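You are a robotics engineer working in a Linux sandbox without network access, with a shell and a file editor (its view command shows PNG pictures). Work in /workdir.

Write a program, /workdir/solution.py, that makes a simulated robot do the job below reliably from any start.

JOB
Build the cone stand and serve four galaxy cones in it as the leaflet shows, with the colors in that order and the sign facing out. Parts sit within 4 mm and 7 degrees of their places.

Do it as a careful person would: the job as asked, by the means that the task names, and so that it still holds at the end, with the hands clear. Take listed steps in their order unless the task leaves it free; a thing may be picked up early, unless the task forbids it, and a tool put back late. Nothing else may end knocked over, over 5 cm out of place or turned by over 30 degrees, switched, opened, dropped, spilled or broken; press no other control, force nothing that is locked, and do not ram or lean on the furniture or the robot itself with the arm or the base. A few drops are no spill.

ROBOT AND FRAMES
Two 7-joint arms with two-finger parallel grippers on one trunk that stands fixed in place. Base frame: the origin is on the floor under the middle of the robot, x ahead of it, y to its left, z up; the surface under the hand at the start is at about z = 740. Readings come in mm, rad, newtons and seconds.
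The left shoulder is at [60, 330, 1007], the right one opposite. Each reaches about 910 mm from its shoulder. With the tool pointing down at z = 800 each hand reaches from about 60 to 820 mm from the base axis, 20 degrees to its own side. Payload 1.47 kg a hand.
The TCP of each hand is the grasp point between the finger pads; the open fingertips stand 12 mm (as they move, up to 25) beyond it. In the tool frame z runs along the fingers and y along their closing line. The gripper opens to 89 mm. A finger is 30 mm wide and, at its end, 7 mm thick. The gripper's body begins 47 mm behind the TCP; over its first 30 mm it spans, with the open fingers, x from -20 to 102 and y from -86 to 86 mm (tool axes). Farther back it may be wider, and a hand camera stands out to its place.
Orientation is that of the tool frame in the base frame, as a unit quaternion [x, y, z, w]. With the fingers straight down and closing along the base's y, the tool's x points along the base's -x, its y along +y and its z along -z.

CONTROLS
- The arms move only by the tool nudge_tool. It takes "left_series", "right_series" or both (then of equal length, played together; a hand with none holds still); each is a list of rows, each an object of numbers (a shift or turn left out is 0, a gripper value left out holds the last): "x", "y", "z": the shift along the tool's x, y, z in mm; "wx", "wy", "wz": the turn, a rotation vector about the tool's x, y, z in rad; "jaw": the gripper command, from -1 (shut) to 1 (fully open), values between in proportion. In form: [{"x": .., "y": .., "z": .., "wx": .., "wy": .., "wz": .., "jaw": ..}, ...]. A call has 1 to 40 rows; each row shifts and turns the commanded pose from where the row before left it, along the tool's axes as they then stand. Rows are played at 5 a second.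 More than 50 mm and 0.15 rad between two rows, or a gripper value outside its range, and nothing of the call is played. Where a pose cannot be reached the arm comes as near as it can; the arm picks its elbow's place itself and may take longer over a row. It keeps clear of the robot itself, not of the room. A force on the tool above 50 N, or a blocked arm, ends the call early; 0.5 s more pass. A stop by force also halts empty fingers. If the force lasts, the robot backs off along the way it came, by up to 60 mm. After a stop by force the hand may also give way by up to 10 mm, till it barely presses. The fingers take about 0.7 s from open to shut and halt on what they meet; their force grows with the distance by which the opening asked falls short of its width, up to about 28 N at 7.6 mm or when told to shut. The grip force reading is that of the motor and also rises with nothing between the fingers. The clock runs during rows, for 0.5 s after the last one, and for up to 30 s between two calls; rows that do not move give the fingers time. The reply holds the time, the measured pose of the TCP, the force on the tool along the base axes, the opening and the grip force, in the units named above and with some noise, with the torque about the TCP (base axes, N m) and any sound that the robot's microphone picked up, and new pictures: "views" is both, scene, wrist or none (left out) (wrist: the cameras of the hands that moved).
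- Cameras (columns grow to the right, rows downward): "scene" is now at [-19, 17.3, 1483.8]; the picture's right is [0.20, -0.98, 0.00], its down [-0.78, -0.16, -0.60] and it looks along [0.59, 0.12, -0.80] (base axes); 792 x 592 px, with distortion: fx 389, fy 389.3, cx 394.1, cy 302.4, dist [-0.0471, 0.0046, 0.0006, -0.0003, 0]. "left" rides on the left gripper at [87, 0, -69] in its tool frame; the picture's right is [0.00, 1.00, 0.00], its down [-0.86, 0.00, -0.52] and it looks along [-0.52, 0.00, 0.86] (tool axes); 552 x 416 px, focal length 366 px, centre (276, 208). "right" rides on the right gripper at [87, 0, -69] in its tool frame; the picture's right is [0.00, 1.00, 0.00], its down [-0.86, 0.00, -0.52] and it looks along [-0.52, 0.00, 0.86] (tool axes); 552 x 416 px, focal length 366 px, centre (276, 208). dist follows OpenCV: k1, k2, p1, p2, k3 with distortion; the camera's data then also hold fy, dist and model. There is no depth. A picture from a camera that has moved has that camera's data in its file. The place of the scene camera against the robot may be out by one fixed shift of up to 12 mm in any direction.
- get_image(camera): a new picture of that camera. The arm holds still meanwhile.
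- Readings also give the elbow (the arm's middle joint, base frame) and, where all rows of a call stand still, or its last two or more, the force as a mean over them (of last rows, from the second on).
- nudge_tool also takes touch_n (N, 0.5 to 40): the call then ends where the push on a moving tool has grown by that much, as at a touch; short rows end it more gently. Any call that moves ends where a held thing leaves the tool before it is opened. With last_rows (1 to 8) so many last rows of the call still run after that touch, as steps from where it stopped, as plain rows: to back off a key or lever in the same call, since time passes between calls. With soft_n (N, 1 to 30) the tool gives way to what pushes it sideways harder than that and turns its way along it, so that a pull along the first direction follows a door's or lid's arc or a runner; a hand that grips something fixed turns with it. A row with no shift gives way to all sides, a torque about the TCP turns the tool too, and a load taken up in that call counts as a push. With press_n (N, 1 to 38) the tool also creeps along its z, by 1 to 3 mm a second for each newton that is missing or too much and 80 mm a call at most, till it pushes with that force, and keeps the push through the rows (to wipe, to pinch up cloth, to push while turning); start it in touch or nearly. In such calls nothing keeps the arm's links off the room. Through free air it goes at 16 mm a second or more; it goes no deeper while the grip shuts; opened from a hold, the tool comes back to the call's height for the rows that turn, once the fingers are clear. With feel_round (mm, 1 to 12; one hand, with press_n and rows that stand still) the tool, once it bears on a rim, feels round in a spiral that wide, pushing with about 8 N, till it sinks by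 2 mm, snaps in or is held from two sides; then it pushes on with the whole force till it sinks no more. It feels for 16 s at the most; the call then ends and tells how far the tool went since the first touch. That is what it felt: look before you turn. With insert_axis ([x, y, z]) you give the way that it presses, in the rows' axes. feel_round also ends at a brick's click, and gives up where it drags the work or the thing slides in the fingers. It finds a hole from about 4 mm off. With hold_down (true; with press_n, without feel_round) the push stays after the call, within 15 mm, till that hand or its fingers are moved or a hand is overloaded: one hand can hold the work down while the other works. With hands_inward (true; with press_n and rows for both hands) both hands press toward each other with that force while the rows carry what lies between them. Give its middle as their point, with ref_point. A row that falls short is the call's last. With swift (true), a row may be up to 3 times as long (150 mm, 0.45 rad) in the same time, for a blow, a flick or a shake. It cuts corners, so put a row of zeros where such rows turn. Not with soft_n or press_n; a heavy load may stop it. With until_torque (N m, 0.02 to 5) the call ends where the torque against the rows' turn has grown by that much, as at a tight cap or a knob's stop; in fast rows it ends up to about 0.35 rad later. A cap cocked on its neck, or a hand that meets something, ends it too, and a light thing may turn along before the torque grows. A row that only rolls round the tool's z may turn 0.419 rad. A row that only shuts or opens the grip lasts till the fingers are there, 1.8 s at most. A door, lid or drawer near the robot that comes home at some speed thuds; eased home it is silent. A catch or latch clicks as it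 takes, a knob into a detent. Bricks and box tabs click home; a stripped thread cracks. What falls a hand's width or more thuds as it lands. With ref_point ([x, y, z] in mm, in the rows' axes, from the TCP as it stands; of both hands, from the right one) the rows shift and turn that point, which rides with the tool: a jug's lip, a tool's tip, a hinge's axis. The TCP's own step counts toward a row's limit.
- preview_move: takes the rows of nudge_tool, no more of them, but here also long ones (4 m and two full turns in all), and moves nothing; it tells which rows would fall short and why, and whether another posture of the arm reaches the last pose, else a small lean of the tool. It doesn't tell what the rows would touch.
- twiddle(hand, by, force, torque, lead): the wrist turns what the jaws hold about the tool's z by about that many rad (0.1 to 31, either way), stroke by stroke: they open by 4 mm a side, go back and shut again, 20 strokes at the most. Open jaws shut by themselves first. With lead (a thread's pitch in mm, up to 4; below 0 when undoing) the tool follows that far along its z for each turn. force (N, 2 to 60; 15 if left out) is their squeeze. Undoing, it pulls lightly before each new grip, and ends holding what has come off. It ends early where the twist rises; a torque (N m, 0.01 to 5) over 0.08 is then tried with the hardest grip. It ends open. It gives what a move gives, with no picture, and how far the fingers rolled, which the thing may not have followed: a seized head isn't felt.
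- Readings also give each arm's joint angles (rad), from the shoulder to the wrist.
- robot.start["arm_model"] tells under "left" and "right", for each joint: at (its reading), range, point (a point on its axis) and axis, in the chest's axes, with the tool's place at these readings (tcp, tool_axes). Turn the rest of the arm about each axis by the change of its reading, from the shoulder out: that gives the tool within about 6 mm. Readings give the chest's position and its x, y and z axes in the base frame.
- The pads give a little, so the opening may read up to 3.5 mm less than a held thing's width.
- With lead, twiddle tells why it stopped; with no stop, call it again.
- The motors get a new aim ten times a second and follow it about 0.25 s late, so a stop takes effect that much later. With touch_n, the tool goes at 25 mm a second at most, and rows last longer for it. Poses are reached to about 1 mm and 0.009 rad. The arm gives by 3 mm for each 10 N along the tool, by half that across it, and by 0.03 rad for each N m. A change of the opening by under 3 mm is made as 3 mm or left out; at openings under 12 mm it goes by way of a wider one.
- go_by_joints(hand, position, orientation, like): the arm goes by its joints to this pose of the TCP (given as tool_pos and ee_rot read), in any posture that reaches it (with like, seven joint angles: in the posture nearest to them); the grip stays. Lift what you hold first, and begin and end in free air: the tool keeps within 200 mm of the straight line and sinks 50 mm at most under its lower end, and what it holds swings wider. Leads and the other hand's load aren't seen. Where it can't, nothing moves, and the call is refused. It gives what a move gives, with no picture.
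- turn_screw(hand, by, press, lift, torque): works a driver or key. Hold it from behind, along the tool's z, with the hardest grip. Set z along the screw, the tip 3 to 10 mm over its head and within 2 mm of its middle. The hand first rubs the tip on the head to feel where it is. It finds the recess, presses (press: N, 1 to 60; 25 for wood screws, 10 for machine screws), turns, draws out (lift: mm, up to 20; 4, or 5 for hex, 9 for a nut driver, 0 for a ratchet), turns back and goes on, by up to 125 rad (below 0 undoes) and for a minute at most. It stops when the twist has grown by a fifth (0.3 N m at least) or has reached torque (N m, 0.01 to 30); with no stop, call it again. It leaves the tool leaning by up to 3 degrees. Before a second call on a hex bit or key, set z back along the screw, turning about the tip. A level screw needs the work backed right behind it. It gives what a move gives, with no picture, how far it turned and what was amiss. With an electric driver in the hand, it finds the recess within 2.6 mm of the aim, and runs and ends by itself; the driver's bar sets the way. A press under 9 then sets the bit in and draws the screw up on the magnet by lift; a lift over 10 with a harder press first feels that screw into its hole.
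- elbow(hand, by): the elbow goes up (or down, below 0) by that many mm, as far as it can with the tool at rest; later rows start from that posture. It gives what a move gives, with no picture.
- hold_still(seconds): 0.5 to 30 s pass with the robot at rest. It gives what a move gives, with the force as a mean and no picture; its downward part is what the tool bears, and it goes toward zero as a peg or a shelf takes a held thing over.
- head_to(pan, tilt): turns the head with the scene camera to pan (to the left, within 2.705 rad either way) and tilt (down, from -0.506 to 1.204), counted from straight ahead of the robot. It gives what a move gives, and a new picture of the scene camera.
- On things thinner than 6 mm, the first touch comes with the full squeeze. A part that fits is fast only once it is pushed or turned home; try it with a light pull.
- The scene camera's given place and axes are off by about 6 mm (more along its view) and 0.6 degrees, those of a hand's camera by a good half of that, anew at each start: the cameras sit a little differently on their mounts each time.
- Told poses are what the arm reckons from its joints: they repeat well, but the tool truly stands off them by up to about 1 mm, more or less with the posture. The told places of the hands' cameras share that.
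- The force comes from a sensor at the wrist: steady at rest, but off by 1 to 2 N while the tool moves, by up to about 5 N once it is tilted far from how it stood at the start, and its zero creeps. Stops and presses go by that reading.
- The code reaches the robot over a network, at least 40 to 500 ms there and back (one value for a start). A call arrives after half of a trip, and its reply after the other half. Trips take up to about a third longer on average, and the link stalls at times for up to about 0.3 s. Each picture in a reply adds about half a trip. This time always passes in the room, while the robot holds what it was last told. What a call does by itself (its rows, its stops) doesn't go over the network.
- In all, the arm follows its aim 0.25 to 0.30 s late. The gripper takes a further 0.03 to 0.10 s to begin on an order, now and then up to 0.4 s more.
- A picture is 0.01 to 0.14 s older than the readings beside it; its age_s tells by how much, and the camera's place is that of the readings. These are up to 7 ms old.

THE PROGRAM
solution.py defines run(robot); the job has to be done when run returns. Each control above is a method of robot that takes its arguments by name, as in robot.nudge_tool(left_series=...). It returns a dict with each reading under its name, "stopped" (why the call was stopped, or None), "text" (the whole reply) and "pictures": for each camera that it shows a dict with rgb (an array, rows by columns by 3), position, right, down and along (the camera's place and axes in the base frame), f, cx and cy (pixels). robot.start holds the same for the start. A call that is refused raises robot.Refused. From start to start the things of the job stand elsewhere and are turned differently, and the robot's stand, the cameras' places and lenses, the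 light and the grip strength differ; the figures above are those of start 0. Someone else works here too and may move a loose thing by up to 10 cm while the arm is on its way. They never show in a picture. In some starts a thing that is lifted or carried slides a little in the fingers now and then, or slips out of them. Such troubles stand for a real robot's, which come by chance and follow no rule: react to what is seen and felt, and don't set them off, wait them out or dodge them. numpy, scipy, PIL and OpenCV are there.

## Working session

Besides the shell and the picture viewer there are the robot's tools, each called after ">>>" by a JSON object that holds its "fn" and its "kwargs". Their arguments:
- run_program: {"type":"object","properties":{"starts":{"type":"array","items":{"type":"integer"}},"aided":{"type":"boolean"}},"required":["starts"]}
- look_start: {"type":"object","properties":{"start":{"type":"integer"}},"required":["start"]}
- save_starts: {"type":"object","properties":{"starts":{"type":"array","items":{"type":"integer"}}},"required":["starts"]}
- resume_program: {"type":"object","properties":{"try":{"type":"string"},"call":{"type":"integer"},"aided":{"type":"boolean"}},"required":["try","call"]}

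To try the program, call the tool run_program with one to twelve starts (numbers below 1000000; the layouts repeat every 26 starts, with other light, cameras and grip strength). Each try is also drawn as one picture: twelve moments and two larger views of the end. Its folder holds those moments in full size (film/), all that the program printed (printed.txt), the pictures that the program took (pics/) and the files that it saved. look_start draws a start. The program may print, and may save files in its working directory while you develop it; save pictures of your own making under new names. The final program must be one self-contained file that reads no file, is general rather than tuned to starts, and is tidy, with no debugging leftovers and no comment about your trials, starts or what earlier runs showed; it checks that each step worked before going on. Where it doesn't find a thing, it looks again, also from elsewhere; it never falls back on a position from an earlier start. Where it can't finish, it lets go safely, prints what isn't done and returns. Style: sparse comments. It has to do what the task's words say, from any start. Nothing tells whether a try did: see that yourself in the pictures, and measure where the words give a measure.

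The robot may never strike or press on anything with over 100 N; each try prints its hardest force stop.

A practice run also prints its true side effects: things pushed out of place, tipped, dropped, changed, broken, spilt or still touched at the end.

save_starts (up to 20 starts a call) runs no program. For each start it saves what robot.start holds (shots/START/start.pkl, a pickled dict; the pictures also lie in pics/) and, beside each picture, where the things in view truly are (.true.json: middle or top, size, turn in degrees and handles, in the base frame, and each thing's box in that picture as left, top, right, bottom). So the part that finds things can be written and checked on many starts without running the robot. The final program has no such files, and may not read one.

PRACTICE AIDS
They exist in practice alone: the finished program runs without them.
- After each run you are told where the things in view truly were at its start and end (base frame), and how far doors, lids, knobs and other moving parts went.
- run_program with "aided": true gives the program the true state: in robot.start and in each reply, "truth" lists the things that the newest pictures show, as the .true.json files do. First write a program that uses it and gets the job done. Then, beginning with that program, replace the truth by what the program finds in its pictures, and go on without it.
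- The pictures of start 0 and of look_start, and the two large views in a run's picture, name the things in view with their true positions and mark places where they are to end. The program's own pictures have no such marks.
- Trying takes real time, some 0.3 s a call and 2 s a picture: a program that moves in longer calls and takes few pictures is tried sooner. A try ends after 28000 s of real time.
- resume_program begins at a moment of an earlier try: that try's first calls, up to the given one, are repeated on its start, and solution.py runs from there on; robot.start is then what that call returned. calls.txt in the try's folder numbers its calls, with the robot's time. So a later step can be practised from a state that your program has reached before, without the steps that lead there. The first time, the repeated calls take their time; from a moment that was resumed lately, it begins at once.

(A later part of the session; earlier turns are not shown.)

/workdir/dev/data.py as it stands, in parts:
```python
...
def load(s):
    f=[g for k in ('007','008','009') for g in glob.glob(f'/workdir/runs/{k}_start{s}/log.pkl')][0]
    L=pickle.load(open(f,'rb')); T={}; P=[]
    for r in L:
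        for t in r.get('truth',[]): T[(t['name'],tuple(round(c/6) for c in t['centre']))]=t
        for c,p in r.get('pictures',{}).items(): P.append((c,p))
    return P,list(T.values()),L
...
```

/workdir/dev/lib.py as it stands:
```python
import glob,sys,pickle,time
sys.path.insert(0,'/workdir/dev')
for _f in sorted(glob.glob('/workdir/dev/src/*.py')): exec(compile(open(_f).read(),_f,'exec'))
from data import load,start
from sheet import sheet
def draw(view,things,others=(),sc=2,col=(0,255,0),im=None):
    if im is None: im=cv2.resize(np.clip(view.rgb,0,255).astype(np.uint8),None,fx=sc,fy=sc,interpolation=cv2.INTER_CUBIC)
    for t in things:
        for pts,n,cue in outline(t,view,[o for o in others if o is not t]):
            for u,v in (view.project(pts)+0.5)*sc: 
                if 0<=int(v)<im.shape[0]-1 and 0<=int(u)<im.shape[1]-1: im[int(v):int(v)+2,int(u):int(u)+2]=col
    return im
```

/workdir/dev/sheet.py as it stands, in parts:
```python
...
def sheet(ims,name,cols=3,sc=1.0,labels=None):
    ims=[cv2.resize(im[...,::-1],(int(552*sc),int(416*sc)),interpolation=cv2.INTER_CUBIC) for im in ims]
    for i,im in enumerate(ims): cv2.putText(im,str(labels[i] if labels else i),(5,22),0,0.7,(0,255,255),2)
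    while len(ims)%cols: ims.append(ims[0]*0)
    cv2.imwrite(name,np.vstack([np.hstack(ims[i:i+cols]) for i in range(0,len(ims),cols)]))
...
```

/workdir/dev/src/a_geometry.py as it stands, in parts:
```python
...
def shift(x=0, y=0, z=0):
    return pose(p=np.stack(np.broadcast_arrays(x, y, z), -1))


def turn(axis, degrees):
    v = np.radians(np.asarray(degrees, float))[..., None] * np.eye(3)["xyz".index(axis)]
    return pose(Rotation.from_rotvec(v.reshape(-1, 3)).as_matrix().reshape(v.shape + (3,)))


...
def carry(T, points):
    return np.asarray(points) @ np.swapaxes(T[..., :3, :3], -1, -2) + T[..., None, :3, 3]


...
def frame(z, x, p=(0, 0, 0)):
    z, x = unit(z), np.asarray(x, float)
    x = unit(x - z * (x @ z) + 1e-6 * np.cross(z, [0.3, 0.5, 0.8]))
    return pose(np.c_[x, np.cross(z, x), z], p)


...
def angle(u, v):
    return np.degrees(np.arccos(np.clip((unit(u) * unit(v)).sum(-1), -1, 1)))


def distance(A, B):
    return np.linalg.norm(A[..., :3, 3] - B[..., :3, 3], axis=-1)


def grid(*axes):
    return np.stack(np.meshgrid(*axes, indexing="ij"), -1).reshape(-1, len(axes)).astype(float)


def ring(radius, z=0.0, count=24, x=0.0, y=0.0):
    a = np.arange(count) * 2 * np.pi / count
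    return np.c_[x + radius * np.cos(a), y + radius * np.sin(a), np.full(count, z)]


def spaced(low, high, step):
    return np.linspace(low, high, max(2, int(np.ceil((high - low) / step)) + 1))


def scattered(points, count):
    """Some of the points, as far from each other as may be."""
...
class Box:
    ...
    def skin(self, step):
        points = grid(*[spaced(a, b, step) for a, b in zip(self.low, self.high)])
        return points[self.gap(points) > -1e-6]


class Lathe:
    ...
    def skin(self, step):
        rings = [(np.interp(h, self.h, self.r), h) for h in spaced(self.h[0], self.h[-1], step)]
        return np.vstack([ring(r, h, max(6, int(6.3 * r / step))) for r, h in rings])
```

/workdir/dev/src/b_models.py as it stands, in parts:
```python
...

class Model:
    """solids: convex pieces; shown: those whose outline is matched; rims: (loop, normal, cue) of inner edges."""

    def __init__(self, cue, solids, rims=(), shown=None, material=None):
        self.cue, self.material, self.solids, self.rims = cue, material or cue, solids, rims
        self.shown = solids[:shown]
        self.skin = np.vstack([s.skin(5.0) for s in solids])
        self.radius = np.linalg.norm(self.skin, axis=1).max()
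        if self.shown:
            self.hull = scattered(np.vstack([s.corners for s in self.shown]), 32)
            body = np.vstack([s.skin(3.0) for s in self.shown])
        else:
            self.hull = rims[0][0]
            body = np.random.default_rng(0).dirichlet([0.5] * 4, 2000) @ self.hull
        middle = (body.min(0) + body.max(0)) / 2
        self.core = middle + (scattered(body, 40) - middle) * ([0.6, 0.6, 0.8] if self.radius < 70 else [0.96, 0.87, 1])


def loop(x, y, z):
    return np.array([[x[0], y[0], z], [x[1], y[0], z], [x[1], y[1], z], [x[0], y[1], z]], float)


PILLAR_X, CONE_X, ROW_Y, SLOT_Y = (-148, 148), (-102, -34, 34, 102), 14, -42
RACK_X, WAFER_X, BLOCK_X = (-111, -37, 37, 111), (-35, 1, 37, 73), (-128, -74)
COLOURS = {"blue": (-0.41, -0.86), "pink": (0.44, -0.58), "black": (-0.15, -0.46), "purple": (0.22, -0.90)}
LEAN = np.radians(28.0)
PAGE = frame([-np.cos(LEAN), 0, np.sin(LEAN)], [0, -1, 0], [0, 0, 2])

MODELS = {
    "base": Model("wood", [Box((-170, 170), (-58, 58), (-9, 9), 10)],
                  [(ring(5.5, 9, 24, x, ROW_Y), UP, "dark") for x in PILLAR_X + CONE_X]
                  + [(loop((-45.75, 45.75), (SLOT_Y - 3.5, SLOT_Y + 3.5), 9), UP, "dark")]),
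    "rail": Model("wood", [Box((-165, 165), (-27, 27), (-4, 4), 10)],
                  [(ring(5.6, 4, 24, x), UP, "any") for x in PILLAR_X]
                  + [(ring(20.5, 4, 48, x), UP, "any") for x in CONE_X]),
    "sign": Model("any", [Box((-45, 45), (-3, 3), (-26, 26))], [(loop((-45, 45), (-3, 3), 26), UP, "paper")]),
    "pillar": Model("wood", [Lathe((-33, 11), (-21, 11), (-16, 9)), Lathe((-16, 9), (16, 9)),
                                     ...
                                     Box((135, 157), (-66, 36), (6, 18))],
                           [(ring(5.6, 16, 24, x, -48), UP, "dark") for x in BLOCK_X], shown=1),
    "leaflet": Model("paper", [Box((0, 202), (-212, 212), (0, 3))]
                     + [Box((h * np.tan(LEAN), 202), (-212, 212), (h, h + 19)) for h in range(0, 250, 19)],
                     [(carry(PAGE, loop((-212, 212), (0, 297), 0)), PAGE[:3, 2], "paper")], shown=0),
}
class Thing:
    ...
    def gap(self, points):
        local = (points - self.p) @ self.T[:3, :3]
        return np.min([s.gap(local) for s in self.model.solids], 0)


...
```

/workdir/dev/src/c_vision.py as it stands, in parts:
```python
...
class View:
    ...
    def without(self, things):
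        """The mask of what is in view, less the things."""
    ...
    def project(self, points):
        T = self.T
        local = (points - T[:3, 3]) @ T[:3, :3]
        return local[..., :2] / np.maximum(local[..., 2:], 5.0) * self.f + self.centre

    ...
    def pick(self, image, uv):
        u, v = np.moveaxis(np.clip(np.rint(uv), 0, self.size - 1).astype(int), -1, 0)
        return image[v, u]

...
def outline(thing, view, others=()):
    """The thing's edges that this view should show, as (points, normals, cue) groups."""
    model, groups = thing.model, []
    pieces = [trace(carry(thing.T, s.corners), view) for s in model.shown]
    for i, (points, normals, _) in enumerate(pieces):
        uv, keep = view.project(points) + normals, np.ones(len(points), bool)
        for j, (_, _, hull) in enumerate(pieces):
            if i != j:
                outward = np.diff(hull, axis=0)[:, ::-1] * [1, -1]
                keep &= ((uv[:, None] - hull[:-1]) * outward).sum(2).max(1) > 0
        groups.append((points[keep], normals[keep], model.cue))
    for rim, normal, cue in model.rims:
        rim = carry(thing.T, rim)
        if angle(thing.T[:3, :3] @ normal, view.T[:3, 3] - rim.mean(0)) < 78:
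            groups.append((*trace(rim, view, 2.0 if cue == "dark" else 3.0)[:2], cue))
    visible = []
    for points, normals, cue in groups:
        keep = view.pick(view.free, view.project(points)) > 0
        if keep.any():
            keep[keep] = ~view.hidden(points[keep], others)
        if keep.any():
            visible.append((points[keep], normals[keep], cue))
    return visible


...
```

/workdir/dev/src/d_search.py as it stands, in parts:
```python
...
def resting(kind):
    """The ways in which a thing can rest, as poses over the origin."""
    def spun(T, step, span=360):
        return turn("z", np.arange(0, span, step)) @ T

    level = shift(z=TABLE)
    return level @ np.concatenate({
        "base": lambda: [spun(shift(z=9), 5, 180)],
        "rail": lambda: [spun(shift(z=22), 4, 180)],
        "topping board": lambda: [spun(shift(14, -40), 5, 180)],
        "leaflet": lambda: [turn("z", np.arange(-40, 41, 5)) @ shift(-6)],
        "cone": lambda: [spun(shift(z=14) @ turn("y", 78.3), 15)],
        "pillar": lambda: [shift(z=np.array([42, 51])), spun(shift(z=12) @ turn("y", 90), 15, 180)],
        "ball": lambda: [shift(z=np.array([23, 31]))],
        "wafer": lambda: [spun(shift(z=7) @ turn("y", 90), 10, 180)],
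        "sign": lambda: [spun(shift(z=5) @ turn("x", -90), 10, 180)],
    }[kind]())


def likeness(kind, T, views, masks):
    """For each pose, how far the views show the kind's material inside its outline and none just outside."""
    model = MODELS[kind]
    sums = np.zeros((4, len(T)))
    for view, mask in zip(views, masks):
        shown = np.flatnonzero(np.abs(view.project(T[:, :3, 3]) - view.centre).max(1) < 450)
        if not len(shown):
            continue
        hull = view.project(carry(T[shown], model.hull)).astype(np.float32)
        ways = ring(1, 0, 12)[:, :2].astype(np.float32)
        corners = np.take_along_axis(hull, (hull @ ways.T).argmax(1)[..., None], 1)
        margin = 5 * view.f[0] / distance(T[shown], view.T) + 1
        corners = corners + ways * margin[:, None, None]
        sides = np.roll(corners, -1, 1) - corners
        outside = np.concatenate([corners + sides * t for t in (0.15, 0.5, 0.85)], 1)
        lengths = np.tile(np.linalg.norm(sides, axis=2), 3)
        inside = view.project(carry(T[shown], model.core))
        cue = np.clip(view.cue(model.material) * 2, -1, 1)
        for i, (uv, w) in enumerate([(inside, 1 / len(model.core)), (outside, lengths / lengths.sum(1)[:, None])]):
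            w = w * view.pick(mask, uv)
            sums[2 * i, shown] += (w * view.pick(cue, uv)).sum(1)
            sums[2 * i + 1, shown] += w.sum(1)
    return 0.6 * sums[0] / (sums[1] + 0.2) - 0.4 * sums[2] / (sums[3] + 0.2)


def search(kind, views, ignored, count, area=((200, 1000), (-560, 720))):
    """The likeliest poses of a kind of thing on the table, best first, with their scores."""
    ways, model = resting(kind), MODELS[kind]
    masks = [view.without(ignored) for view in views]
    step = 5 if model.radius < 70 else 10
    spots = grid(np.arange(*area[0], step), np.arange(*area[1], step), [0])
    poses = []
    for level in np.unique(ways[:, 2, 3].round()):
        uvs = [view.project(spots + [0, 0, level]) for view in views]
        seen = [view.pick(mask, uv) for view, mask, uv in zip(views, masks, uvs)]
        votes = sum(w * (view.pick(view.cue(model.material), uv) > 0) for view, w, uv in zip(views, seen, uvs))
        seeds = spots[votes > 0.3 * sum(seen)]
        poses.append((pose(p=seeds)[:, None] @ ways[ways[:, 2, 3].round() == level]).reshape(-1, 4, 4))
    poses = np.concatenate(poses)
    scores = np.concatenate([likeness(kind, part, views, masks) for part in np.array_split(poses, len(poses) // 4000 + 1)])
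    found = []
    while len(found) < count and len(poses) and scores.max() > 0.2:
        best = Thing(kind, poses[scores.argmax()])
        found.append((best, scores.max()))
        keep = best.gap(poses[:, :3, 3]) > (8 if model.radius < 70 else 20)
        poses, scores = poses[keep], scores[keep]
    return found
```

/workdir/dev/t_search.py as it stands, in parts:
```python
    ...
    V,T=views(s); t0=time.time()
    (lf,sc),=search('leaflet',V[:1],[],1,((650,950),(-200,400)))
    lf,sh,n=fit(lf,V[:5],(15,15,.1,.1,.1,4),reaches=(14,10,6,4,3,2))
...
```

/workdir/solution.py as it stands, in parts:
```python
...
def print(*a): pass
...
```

View /workdir/view/a.png

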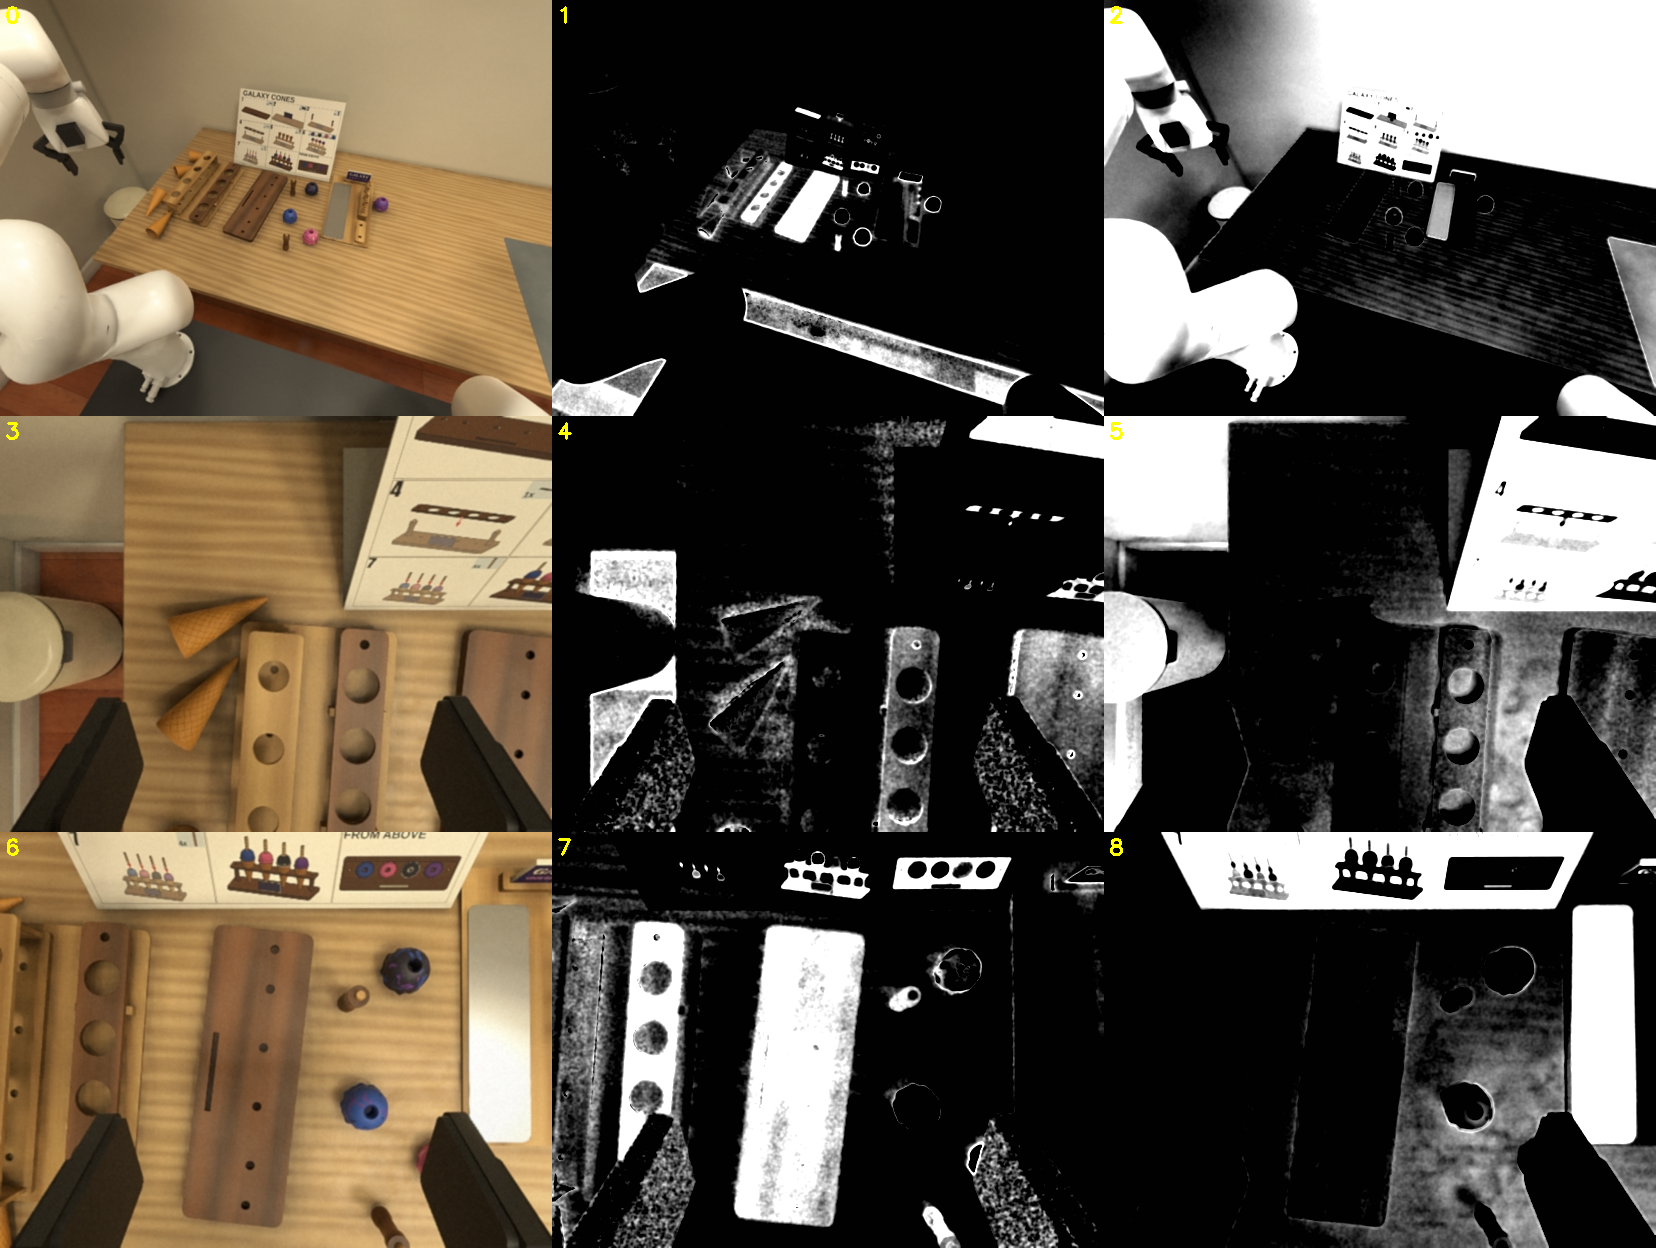

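```bash
cd /workdir/dev; python3 - <<'E'
p='/workdir/dev/src/b_models.py'; s=open(p).read()
a=s.index('class Model:'); b=s.index('PILLAR_X, CONE_X')
s=s[:a]+'''class Model:
    """solids: convex pieces, of which the first few are shown as an outline; rims: (loop, normal, cue) of inner
    edges; probes: for a flat thing, points on it and points beside it."""

    def __init__(self, cue, solids, rims=(), shown=None, probes=None):
        self.cue, self.solids, self.rims, self.shown = cue, solids, rims, solids[:shown]
        self.skin = np.vstack([s.skin(5.0) for s in solids])
        self.radius = np.linalg.norm(self.skin, axis=1).max()
        if probes is None:
            self.hull = scattered(np.vstack([s.corners for s in self.shown]), 32)
            probes = scattered(np.vstack([s.skin(3.0) for s in self.shown]), 40) * [0.6, 0.6, 0.8], None
        self.core, self.beside = probes


def loop(x, y, z):
    return np.array([[x[0], y[0], z], [x[1], y[0], z], [x[1], y[1], z], [x[0], y[1], z]], float)


def plate(x, y, z, holes=()):
    """Probes of a plate with wide holes at these x."""
    def patch(margin):
        return grid(spaced(x[0] - margin, x[1] + margin, 24), spaced(y[0] - margin, y[1] + margin, 24), [z])

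    inside, outside = patch(-4), patch(9)
    outside = outside[Box(x, y, (z - 1, z + 1)).gap(outside) > 0]
    for hole in holes:
        inside = inside[np.hypot(inside[:, 0] - hole, inside[:, 1]) > 22.5]
        outside = np.vstack([outside, ring(9, z, 4, hole)])
    return inside, outside


'''+s[b:]
s=s.replace('''9), UP, "dark")]),
    "rail"''','''9), UP, "dark")],
                  probes=plate((-170, 170), (-58, 58), 9)),
    "rail"''')
s=s.replace('''for x in CONE_X]),
    "sign"''','''for x in CONE_X],
                  probes=plate((-165, 165), (-27, 27), 4, CONE_X)),
    "sign"''')
s=s.replace('''for x in BLOCK_X], shown=1),''','''for x in BLOCK_X], shown=1,
                           probes=plate((-158, 130), (2, 78), 9)),''')
s=s.replace('''shown=0),''','''shown=0,
                     probes=(carry(PAGE, grid(spaced(-207, 207, 23), [5, 12, 85], [0])),
                             np.vstack([grid([-12, -5], spaced(-200, 200, 40), [0]),
                                        carry(PAGE, grid([-226, -218, 218, 226], [5, 20, 35, 50], [0]))]))),''')
open(p,'w').write(s)
p='/workdir/dev/src/d_search.py'; s=open(p).read()
a=s.index('def likeness'); b=s.index('def search')
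s=s[:a]+'''def surround(model, T, view):
    """Picture points just outside the outline at each pose, with their weights."""
    if model.beside is not None:
        return view.project(carry(T, model.beside)), 1 / len(model.beside)
    hull, ways = view.project(carry(T, model.hull)), ring(1, 0, 12)[:, :2]
    margin = 5 * view.f[0] / distance(T, view.T) + 1
    corners = np.take_along_axis(hull, (hull @ ways.T).argmax(1)[..., None], 1) + ways * margin[:, None, None]
    sides = np.roll(corners, -1, 1) - corners
    lengths = np.tile(np.linalg.norm(sides, axis=2), 3)
    return np.concatenate([corners + sides * t for t in (0.15, 0.5, 0.85)], 1), lengths / lengths.sum(1)[:, None]


def likeness(model, T, views, masks):
    """For each pose, how far the views show the thing's material inside its outline and none just outside."""
    sums = np.zeros((4, len(T)))
    for view, mask in zip(views, masks):
        shown = np.flatnonzero(np.abs(view.project(T[:, :3, 3]) - view.centre).max(1) < 450)
        inside = view.project(carry(T[shown], model.core)), 1 / len(model.core)
        for i, (uv, weight) in enumerate([inside, surround(model, T[shown], view)]):
            weight = weight * view.pick(mask, uv)
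            sums[2 * i, shown] += (weight * np.clip(2 * view.pick(view.cue(model.cue), uv), -1, 1)).sum(1)
            sums[2 * i + 1, shown] += weight.sum(1)
    return 0.6 * sums[0] / (sums[1] + 0.2) - 0.4 * sums[2] / (sums[3] + 0.2)


'''+s[b:]
s=s.replace('model.material','model.cue').replace('likeness(kind, part','likeness(model, part')
s=s.replace('turn("z", np.arange(-40, 41, 5)) @ shift(-6)','turn("z", np.arange(-30, 31, 3)) @ shift(-6)')
open(p,'w').write(s)
E
python3 - <<'E'
import re
p='/workdir/dev/t_search.py'; s=open(p).read()
s=s.replace("search('leaflet',V[:1],[],1,","search('leaflet',V,[],1,")
open(p,'w').write(s)
E
python3 t_search.py | grep -v -e cone -e pillar -e ball
```

```text
0 leaflet [772. 118. 740.] -1.2 0.67 0.67 1.8
    base [(0.0, 0.74)] 4.4    rail [(65.0, 0.59)] 2.4    topping board [(167.0, 0.76)] 1.0
1 leaflet [771. 208. 740.] 0.4 0.6 0.47 1.3
    base [(5.0, 0.66)] 2.8    rail [(4.0, 0.6)] 1.3    topping board [(147.0, 0.67)] 0.6
2 leaflet [769. 153. 740.] 0.2 0.56 0.4 1.4
    base [(7.0, 0.52)] 3.1    rail [(2.0, 0.6)] 1.5    topping board [(158.0, 0.54)] 1.0
3 leaflet [767. 207. 740.] -0.1 0.76 0.61 1.5
    base [(4.0, 0.59)] 2.7    rail [(2.0, 0.7)] 1.2    topping board [(167.0, 0.79)] 0.7
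4 leaflet [770. 104. 740.] 0.1 0.56 0.46 1.4
    base [(7.0, 0.52)] 3.9    rail [(2.0, 0.65)] 2.0    topping board [(157.0, 0.72)] 0.9
5 leaflet [771. 153. 740.] 0.1 0.64 0.39 1.3
    base [(0.0, 0.63)] 3.3    rail [(2.0, 0.62)] 1.7    topping board [(167.0, 0.64)] 0.7
6 leaflet [820. 104. 740.] -0.1 0.53 0.46 1.0
    base [(1.0, 0.62)] 4.3    rail [(2.0, 0.67)] 2.5    topping board [(202.0, 0.7)] 0.9
7 leaflet [768. 105. 740.] -0.1 0.62 0.6 1.3
    base [(8.0, 0.58)] 3.4    rail [(2.0, 0.73)] 1.9    topping board [(157.0, 0.7)] 0.8
8 leaflet [770. 103. 740.] -0.0 0.67 0.58 1.3
    base [(4.0, 0.6)] 3.6    rail [(2.0, 0.7)] 2.0    topping board [(167.0, 0.84)] 0.8
9 leaflet [770. 103. 740.] 0.1 0.66 0.59 1.3
    base [(2.0, 0.6)] 3.5    rail [(2.0, 0.75)] 1.9    topping board [(167.0, 0.79)] 0.9
10 leaflet [769. 103. 740.] 0.2 0.7 0.47 1.3
    base [(4.0, 0.73)] 3.4    rail [(2.0, 0.75)] 2.0    topping board [(147.0, 0.79)] 0.8
11 leaflet [768. 205. 740.] 0.2 0.47 0.61 1.2
    base [(3.0, 0.7)] 2.7    rail [(2.0, 0.69)] 1.2    topping board [(167.0, 0.72)] 0.6
12 leaflet [784. 102. 740.] 0.5 0.81 0.64 1.1
    base [(3.0, 0.58)] 3.5    rail [(2.0, 0.72)] 1.9    topping board [(163.0, 0.6)] 0.8
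13 leaflet [770. 103. 740.] 0.2 0.72 0.5 1.3
    base [(9.0, 0.58)] 3.5    rail [(2.0, 0.7)] 2.0    topping board [(147.0, 0.76)] 1.0
14 leaflet [770. 103. 740.] 0.0 0.82 0.68 1.3
    base [(1.0, 0.62)] 3.6    rail [(2.0, 0.66)] 2.0    topping board [(167.0, 0.75)] 0.9
15 leaflet [746.  93. 740.] 1.0 0.81 0.47 1.4
    base [(6.0, 0.78)] 3.7    rail [(2.0, 0.72)] 2.0    topping board [(164.0, 0.69)] 0.9
16 leaflet [770. 208. 740.] 0.1 0.56 0.47 1.2
    base [(7.0, 0.63)] 2.5    rail [(2.0, 0.66)] 1.2    topping board [(147.0, 0.78)] 0.6
17 leaflet [768. 204. 740.] -0.0 0.7 0.49 1.2
    base [(4.0, 0.7)] 2.8    rail [(2.0, 0.64)] 1.4    topping board [(164.0, 0.68)] 0.6
18 leaflet [817. 109. 740.] 0.1 0.73 0.54 1.0
    base [(4.0, 0.63)] 4.7    rail [(2.0, 0.76)] 2.4    topping board [(147.0, 0.83)] 0.9
19 leaflet [832. 132. 740.] -1.5 0.77 0.39 0.9
    base [(4.0, 0.59)] 3.4    rail [(2.0, 0.68)] 1.9    topping board [(182.0, 0.72)] 0.9
20 leaflet [771. 103. 740.] 0.1 0.65 0.62 1.3
    base [(5.0, 0.57)] 3.9    rail [(2.0, 0.72)] 1.9    topping board [(167.0, 0.8)] 1.3
21 leaflet [785. 113. 740.] -0.5 0.7 0.62 1.2
    base [(2.0, 0.72)] 3.8    rail [(4.0, 0.68)] 1.9    topping board [(157.0, 0.66)] 0.8
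22 leaflet [832. 127. 740.] -1.9 0.7 0.54 0.9
    base [(4.0, 0.74)] 3.6    rail [(2.0, 0.68)] 1.9    topping board [(151.0, 0.57)] 0.7
23 leaflet [770. 139. 740.] 0.1 0.75 0.48 1.3
    base [(4.0, 0.71)] 3.3    rail [(2.0, 0.63)] 1.5    topping board [(159.0, 0.64)] 0.7
24 leaflet [768. 153. 740.] 0.1 0.74 0.5 1.4
    base [(3.0, 0.73)] 3.5    rail [(5.0, 0.49)] 1.7    topping board [(157.0, 0.56)] 0.8
25 leaflet [817. 253. 740.] 0.2 0.78 0.48 1.0
    base [(5.0, 0.67)] 3.0    rail [(70.0, 0.61)] 1.3    topping board [(167.0, 0.68)] 0.7
```

```bash
cd /workdir/dev; cat >> src/d_search.py <<'E'


def spread_of(thing, slack=6.0):
    """How far a fit may move a resting thing along and about its own axes."""
    upward = np.abs(thing.T[2, :3])
    if thing.model.beside is not None or thing.kind == "cone board":
        return np.r_[slack, slack, 1.5, 0.3, 0.3, slack / 2]
    lean = {"ball": 14, "wafer": 4, "sign": 3}.get(thing.kind, 2)
    spins = np.where(upward > 0.7, 2 * slack if thing.kind != "sign" else slack / 2, lean)
    return np.r_[np.where(upward > 0.7, 2.5, slack), spins[:2], spins[2] if thing.kind == "sign" else 1e-3]


def settle(guesses, views, others, slack=6.0):
    """Fits each guess and returns the one whose edges are found best, with the share and count of those."""
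    return max((fit(guess, views, spread_of(guess, slack), others) for guess in guesses), key=lambda found: found[1])


def colour_of(ball, views):
    tints = np.vstack([view.pick(view.tints, uv)[view.pick(view.free, uv) > 0]
                       for view in views for uv in [view.project(carry(ball.T, ball.model.core))]])
    return np.median(tints, 0)[:2]


def name_colours(tints, names):
    """Gives each tint one of the names, none twice."""
    rows, columns = linear_sum_assignment([[np.linalg.norm(t - COLOURS[n]) for n in names] for t in tints])
    return {row: names[column] for row, column in zip(rows, columns)}


def find(kind, count, views, ignored, others, guesses=(), **where):
    """Up to count things of a kind that both colours and edges bear out."""
    masks, rated = [view.without(ignored) for view in views], []
    for guess in [*guesses, *search(kind, views, ignored, count + 3, **where)]:
        thing, share, edges = settle([guess], views, others)
        score = likeness(thing.model, thing.T[None], views, masks)[0] + share
        if edges > 20 and score > 0.9:
            rated.append((score, thing))
    found = []
    for score, thing in sorted(rated, key=lambda pair: -pair[0]):
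        if len(found) < count and all(other.gap(carry(thing.T, thing.model.core)).min() > -3 for other in found):
            found.append(thing)
            thing.score = score
    return found
E
sed -i 's/found.append((best, scores.max()))/found.append(best)/; s/best first, with their scores/best first/' src/d_search.py
cat > t_survey.py <<'E'
from t_search import *
import multiprocessing as mp
def survey(V):
    hv=V[1:]; flip=turn('z',180); info=[]
    lf,sh,n=settle(search('leaflet',V,[],1,((650,950),(-200,400))),hv,[]); info.append(sh)
    b=search('base',hv,[lf],1)[0]; base,sh,n=settle([b,b.at(b.T@flip)],hv,[lf]); info.append(sh)
    r=search('rail',hv,[lf,base],1)[0]; rail,sh,n=settle([r.at(r.T@shift(x)) for x in (0,-68,68)],hv,[lf]); info.append(sh)
    fl=frame(UP,rail.T[:3,0],[*rail.p[:2],TABLE])
    cb,sh,n=settle([Thing('cone board',fl@f@shift(y=49)) for f in (np.eye(4),flip)],hv,[lf],2); info.append(sh)
    t=search('topping board',hv,[lf],1)[0]; tb,sh,n=settle([t,t.at(t.T@shift(-14,40)@flip@shift(14,-40))],hv,[lf]); info.append(sh)
    sign,sh,n=settle([Thing('sign',tb.T@shift(146,-15,32)@turn('z',-90))],hv,[lf],2); info.append(sh)
    W=[]
    for x in WAFER_X:
        w,sh,n=settle([Thing('wafer',tb.T@shift(x,-48,43.5))],hv,[lf],1.5); W.append(w); info.append(sh)
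    fixed=[lf,base,rail,cb,tb,sign]+W
    balls=find('ball',4,hv,[lf,sign],fixed)
    for i,nm in name_colours([colour_of(b,hv) for b in balls],list(COLOURS)).items(): balls[i].colour=nm
    cones=find('cone',4,hv,[lf]+balls,fixed,[Thing('cone',cb.T@shift(x,50,63)) for x in RACK_X])
    pillars=find('pillar',2,hv,[lf,base,rail,sign]+W+balls+cones,fixed+balls)
    return fixed+balls+cones+pillars,info
def one(s):
    V,T=views(s); t0=time.time(); th,info=survey(V)
    out=f'{s} {np.round(info,2)} {time.time()-t0:.0f}s\n   '
    for t in th:
        nm={'cone':'waffle','ball':f'{t.colour} ice'}.get(t.kind,t.kind)
        c=[x for x in T if nm in x['name']]
        if not c: continue
        x=min(c,key=lambda x:np.linalg.norm(t.p-x['centre'])); e=np.linalg.norm(t.p-x['centre'])
        out+=f" {t.kind[:2]}:{e:.0f},{angle(t.T[:3,2],UP)-x['tilt']:.0f}"+(f"({t.score:.1f})" if hasattr(t,'score') else '')
    return out,[(t.kind,t.T,t.colour) for t in th]
if __name__=='__main__':
    S=[int(a) for a in sys.argv[1:]] or range(26)
    R=mp.Pool(2).map(one,S)
    for o,_ in R: print(o)
    if len(S)==26: pickle.dump([r[1] for r in R],open('worlds.pkl','wb'))
E
export OMP_NUM_THREADS=1 OPENBLAS_NUM_THREADS=1; time python3 t_survey.py
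```

```text
0 [0.95 0.96 0.93 0.84 0.7  0.89 0.77 0.79 0.76 0.85] 27s
    ba:2,0 ra:1,0 si:2,1 wa:6,9 wa:6,8 wa:4,5 wa:34,2 ba:2,1(1.8) ba:4,1(1.8) ba:2,1(1.7) ba:3,-2(1.6) co:1,1(1.9) co:1,2(1.9) co:2,2(1.9) co:1,1(1.8) pi:1,0(1.8) pi:1,0(1.7)
1 [0.89 0.96 0.87 0.79 0.75 0.86 0.79 0.87 0.89 0.87] 24s
    ba:3,0 ra:1,0 si:3,1 wa:4,9 wa:1,2 wa:1,4 wa:36,3 ba:3,2(1.8) ba:2,2(1.7) ba:2,1(1.7) ba:2,1(1.7) co:3,1(1.8) co:6,0(1.8) co:3,2(1.7) co:3,-0(1.7) pi:1,0(1.7) pi:3,1(1.6)
2 [0.8  0.78 0.92 0.87 0.64 0.87 0.87 0.81 0.49 0.8 ] 24s
    ba:8,0 ra:1,0 si:7,1 wa:8,7 wa:8,4 wa:10,1 wa:35,5 ba:7,1(1.8) ba:7,2(1.8) ba:7,1(1.6) ba:7,1(1.6) co:1,1(1.9) co:1,0(1.8) co:1,1(1.7) co:2,-0(1.6) pi:6,1(1.8) pi:6,1(1.7)
3 [0.93 0.97 0.88 0.85 0.73 0.62 0.74 0.73 0.85 0.87] 21s
    ba:2,1 ra:1,0 si:7,1 wa:7,8 wa:4,5 wa:4,4 wa:33,3 ba:1,1(1.8) ba:2,1(1.8) ba:10,2(1.8) ba:2,2(1.6) co:1,1(1.8) co:1,2(1.8) co:1,1(1.8) co:3,-1(1.8) pi:3,0(1.8) pi:1,0(1.7)
4 [0.97 0.98 0.9  0.85 0.86 0.68 0.76 0.76 0.79 0.87] 29s
    ba:1,0 ra:2,0 si:16,5 wa:6,10 wa:4,6 wa:3,4 wa:35,2 ba:1,1(1.9) ba:1,1(1.8) ba:5,1(1.8) ba:3,2(1.7) co:1,1(1.8) co:1,1(1.8) co:1,1(1.7) co:2,-1(1.5) pi:1,0(1.7) pi:1,0(1.6)
5 [0.79 0.93 0.9  0.83 0.7  0.93 0.81 0.79 0.79 0.75] 26s
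    ba:3,0 ra:2,0 si:3,1 wa:5,7 wa:4,5 wa:4,4 wa:32,8 ba:2,2(1.8) ba:2,1(1.8) ba:2,0(1.7) ba:2,2(1.7) co:1,1(1.8) co:1,0(1.8) co:2,2(1.7) co:2,1(1.6) pi:1,0(1.8) pi:1,0(1.6)
6 [0.94 0.99 0.83 0.79 0.72 0.26 0.17 0.32 0.17 0.2 ] 28s
    ba:1,0 ra:1,0 si:339,15 wa:175,1 wa:176,5 wa:179,1 wa:188,2 ba:1,1(1.8) ba:1,1(1.8) ba:2,2(1.8) ba:2,2(1.8) co:1,2(1.8) co:3,-2(1.7) co:2,-5(1.3) pi:1,0(1.8) pi:1,0(1.6)
7 [0.98 0.97 0.9  0.82 0.79 0.67 0.71 0.75 0.68 0.71] 26s
    ba:0,0 ra:1,0 si:16,3 wa:4,7 wa:3,6 wa:2,4 wa:31,8 ba:6,1(1.8) ba:1,1(1.7) ba:1,1(1.7) ba:2,2(1.6) co:1,3(1.8) co:1,1(1.8) co:1,-0(1.6) co:12,-7(1.6) pi:0,0(1.7) pi:0,0(1.5)
8 [0.96 0.99 0.88 0.84 0.85 0.67 0.78 0.78 0.78 0.85] 27s
    ba:0,0 ra:1,0 si:15,5 wa:6,10 wa:4,6 wa:2,3 wa:35,2 ba:1,0(1.9) ba:3,1(1.8) ba:1,1(1.7) ba:10,2(1.7) co:1,0(1.8) co:1,1(1.8) co:1,-0(1.7) co:1,0(1.7) pi:1,0(1.8) pi:9,1(1.6)
9 [0.83 0.79 0.84 0.76 0.78 0.64 0.8  0.73 0.69 0.76] 25s
    ba:4,0 ra:1,0 si:13,4 wa:6,8 wa:5,6 wa:3,3 wa:33,3 ba:5,2(1.8) ba:4,2(1.8) ba:4,4(1.7) ba:5,-13(1.4) co:0,2(1.9) co:1,2(1.8) co:3,0(1.8) co:1,1(1.7) pi:1,0(1.8) pi:1,1(1.8)
10 [0.83 0.91 0.85 0.76 0.76 0.87 0.77 0.81 0.77 0.82] 27s
    ba:3,0 ra:1,0 si:3,1 wa:7,9 wa:4,5 wa:3,4 wa:34,2 ba:2,1(1.8) ba:3,1(1.8) ba:1,2(1.8) ba:2,1(1.5) co:3,0(1.8) co:2,0(1.8) co:2,2(1.8) co:2,2(1.6) pi:3,1(1.6) pi:666,90(1.0)
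11 [0.61 0.64 0.93 0.86 0.46 0.8  0.7  0.66 0.55 0.57] 25s
    ba:2,0 ra:1,0 si:5,1 wa:11,2 wa:3,7 wa:6,4 wa:34,3 ba:2,1(1.6) ba:6,1(1.6) ba:7,3(1.5) ba:2,1(1.4) co:1,-1(1.8) co:1,1(1.8) co:2,2(1.8) co:2,1(1.8) pi:4,1(1.7) pi:5,0(1.6)
12 [0.93 0.99 0.88 0.89 0.71 0.86 0.78 0.81 0.72 0.7 ] 26s
    ba:2,1 ra:1,0 si:4,6 wa:7,10 wa:2,2 wa:2,4 wa:34,4 ba:2,2(1.9) ba:1,0(1.8) ba:2,1(1.7) ba:1,1(1.6) co:1,0(1.9) co:1,1(1.8) co:1,-1(1.8) co:1,-0(1.7) pi:9,1(1.7) pi:1,1(1.7)
13 [0.97 0.99 0.92 0.78 0.83 0.52 0.67 0.76 0.67 0.86] 27s
    ba:1,0 ra:0,0 si:13,6 wa:4,8 wa:3,6 wa:2,4 wa:37,1 ba:1,1(1.8) ba:1,0(1.8) ba:2,2(1.7) ba:1,1(1.6) co:2,1(1.8) co:0,1(1.8) co:2,1(1.7) co:7,-8(1.2) pi:2,0(1.5) pi:778,90(0.9)
14 [0.57 0.62 0.88 0.78 0.7  0.64 0.69 0.67 0.65 0.63] 30s
    ba:2,0 ra:1,0 si:13,4 wa:6,10 wa:5,6 wa:4,4 wa:31,6 ba:4,0(1.8) ba:4,1(1.8) ba:1,1(1.7) ba:4,1(1.6) co:1,1(1.8) co:0,1(1.8) co:5,-8(1.3) co:3,3(1.1) pi:2,0(1.8) pi:2,1(1.6)
15 [0.85 0.88 0.86 0.78 0.69 0.95 0.76 0.65 0.67 0.77] 26s
    ba:6,0 ra:1,0 si:11,8 wa:7,9 wa:2,5 wa:6,7 wa:39,2 ba:6,1(1.8) ba:12,2(1.8) ba:5,1(1.7) ba:8,2(1.7) co:2,2(1.8) co:2,2(1.7) co:2,1(1.7) co:2,1(1.7) pi:6,1(1.8) pi:9,-0(1.8)
16 [0.91 0.98 0.89 0.87 0.77 0.88 0.78 0.79 0.86 0.84] 22s
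    ba:0,0 ra:1,0 si:2,1 wa:5,8 wa:3,4 wa:3,4 wa:34,4 ba:0,1(1.8) ba:4,0(1.8) ba:10,2(1.8) ba:1,0(1.6) co:2,0(1.8) co:0,-0(1.8) co:2,2(1.8) co:1,-0(1.8) pi:2,0(1.8) pi:1,0(1.8)
17 [0.75 0.6  0.89 0.85 0.62 0.55 0.79 0.79 0.7  0.7 ] 24s
    ba:1,1 ra:1,0 si:4,5 wa:3,7 wa:3,6 wa:3,9 wa:35,8 ba:5,0(1.8) ba:4,2(1.7) ba:4,1(1.7) ba:3,-1(1.4) co:2,3(1.8) co:1,1(1.8) co:1,1(1.8) co:2,-0(1.8) pi:3,0(1.7) pi:2,0(1.6)
18 [0.75 0.97 0.89 0.77 0.71 0.87 0.79 0.88 0.88 0.82] 28s
    ba:2,0 ra:2,0 si:2,4 wa:2,2 wa:2,2 wa:1,1 wa:35,2 ba:10,2(1.8) ba:3,1(1.8) ba:1,-2(1.6) ba:3,2(1.6) co:2,1(1.8) co:4,0(1.8) co:5,3(1.3) pi:1,0(1.8) pi:1,0(1.4)
19 [0.5  0.45 0.89 0.77 0.58 0.43 0.43 0.39 0.45 0.41] 28s
    ba:14,0 ra:2,0 si:23,5 wa:11,5 wa:12,5 wa:28,3 wa:54,2 ba:7,-0(1.7) ba:13,3(1.4) ba:16,1(1.4) ba:10,9(1.3) co:1,1(1.8) co:1,2(1.4) co:3,0(1.4) pi:14,0(1.8) pi:13,0(1.5)
20 [0.92 0.96 0.93 0.86 0.8  0.69 0.71 0.71 0.74 0.78] 27s
    ba:2,0 ra:1,0 si:17,3 wa:4,8 wa:3,6 wa:2,4 wa:36,2 ba:2,1(1.8) ba:1,1(1.8) ba:1,1(1.8) ba:1,-1(1.6) co:1,1(1.9) co:1,2(1.8) co:1,1(1.8) co:2,2(1.8) pi:2,0(1.8) pi:9,1(1.7)
21 [0.91 0.72 0.91 0.84 0.69 0.65 0.77 0.8  0.81 0.86] 27s
    ba:3,1 ra:2,0 si:20,7 wa:7,6 wa:7,6 wa:8,3 wa:40,2 ba:4,1(1.8) ba:6,1(1.8) ba:3,3(1.6) ba:2,-14(1.4) co:2,0(1.8) co:2,1(1.8) co:1,3(1.7) co:1,-1(1.7) pi:7,0(1.8) pi:4,0(1.5)
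22 [0.84 0.73 0.92 0.85 0.74 0.88 0.87 0.76 0.74 0.83] 28s
    ba:2,0 ra:1,0 si:4,1 wa:3,8 wa:2,7 wa:2,5 wa:38,2 ba:5,1(1.7) ba:5,1(1.7) ba:2,4(1.7) ba:3,3(1.6) co:2,1(1.8) co:2,1(1.8) co:1,1(1.6) co:3,-2(1.4) pi:5,0(1.7) pi:4,0(1.6)
23 [0.45 0.8  0.93 0.8  0.69 0.66 0.71 0.67 0.84 0.81] 27s
    ba:4,1 ra:1,0 si:8,0 wa:6,7 wa:7,4 wa:7,2 wa:37,3 ba:6,1(1.8) ba:7,1(1.8) ba:7,1(1.8) ba:5,1(1.8) co:2,0(1.7) co:1,0(1.7) co:2,1(1.6) co:2,-2(1.6) pi:7,-0(1.9) pi:2,0(1.5)
24 [0.68 0.46 0.9  0.82 0.57 0.72 0.89 0.78 0.79 0.84] 26s
    ba:3,1 ra:2,0 si:17,3 wa:6,7 wa:7,1 wa:6,3 wa:39,1 ba:8,1(1.8) ba:7,1(1.8) ba:8,1(1.8) ba:8,4(1.8) co:3,1(1.8) co:2,2(1.7) co:3,2(1.7) co:1,-1(1.7) pi:10,1(1.7) pi:7,1(1.7)
25 [0.84 0.84 0.89 0.82 0.59 0.94 0.82 0.86 0.82 0.84] 23s
    ba:3,1 ra:2,0 si:11,0 wa:10,11 wa:7,4 wa:12,7 wa:30,8 ba:8,0(1.8) ba:8,1(1.8) ba:5,5(1.6) ba:3,1(1.5) co:3,0(1.8) co:4,0(1.8) co:3,-1(1.8) co:3,-0(1.8) pi:5,3(1.6) pi:7,2(1.4)
real	5m55.721s
user	11m5.823s
sys	0m14.073s
```

```bash
cd /workdir/dev; cat > t_over.py <<'E'
from t_search import *
s=int(sys.argv[1]); V,T=views(s,range(20)); W=[Thing(*w) for w in pickle.load(open('worlds.pkl','rb'))[s]]
idx=[int(a) for a in sys.argv[2:]]
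sheet([draw(V[i],W,W) for i in idx],'../view/a.png',cols=2,sc=1.7,labels=idx)
E
python3 t_over.py 4 9 10 8 4
```

```text
(no output)
```

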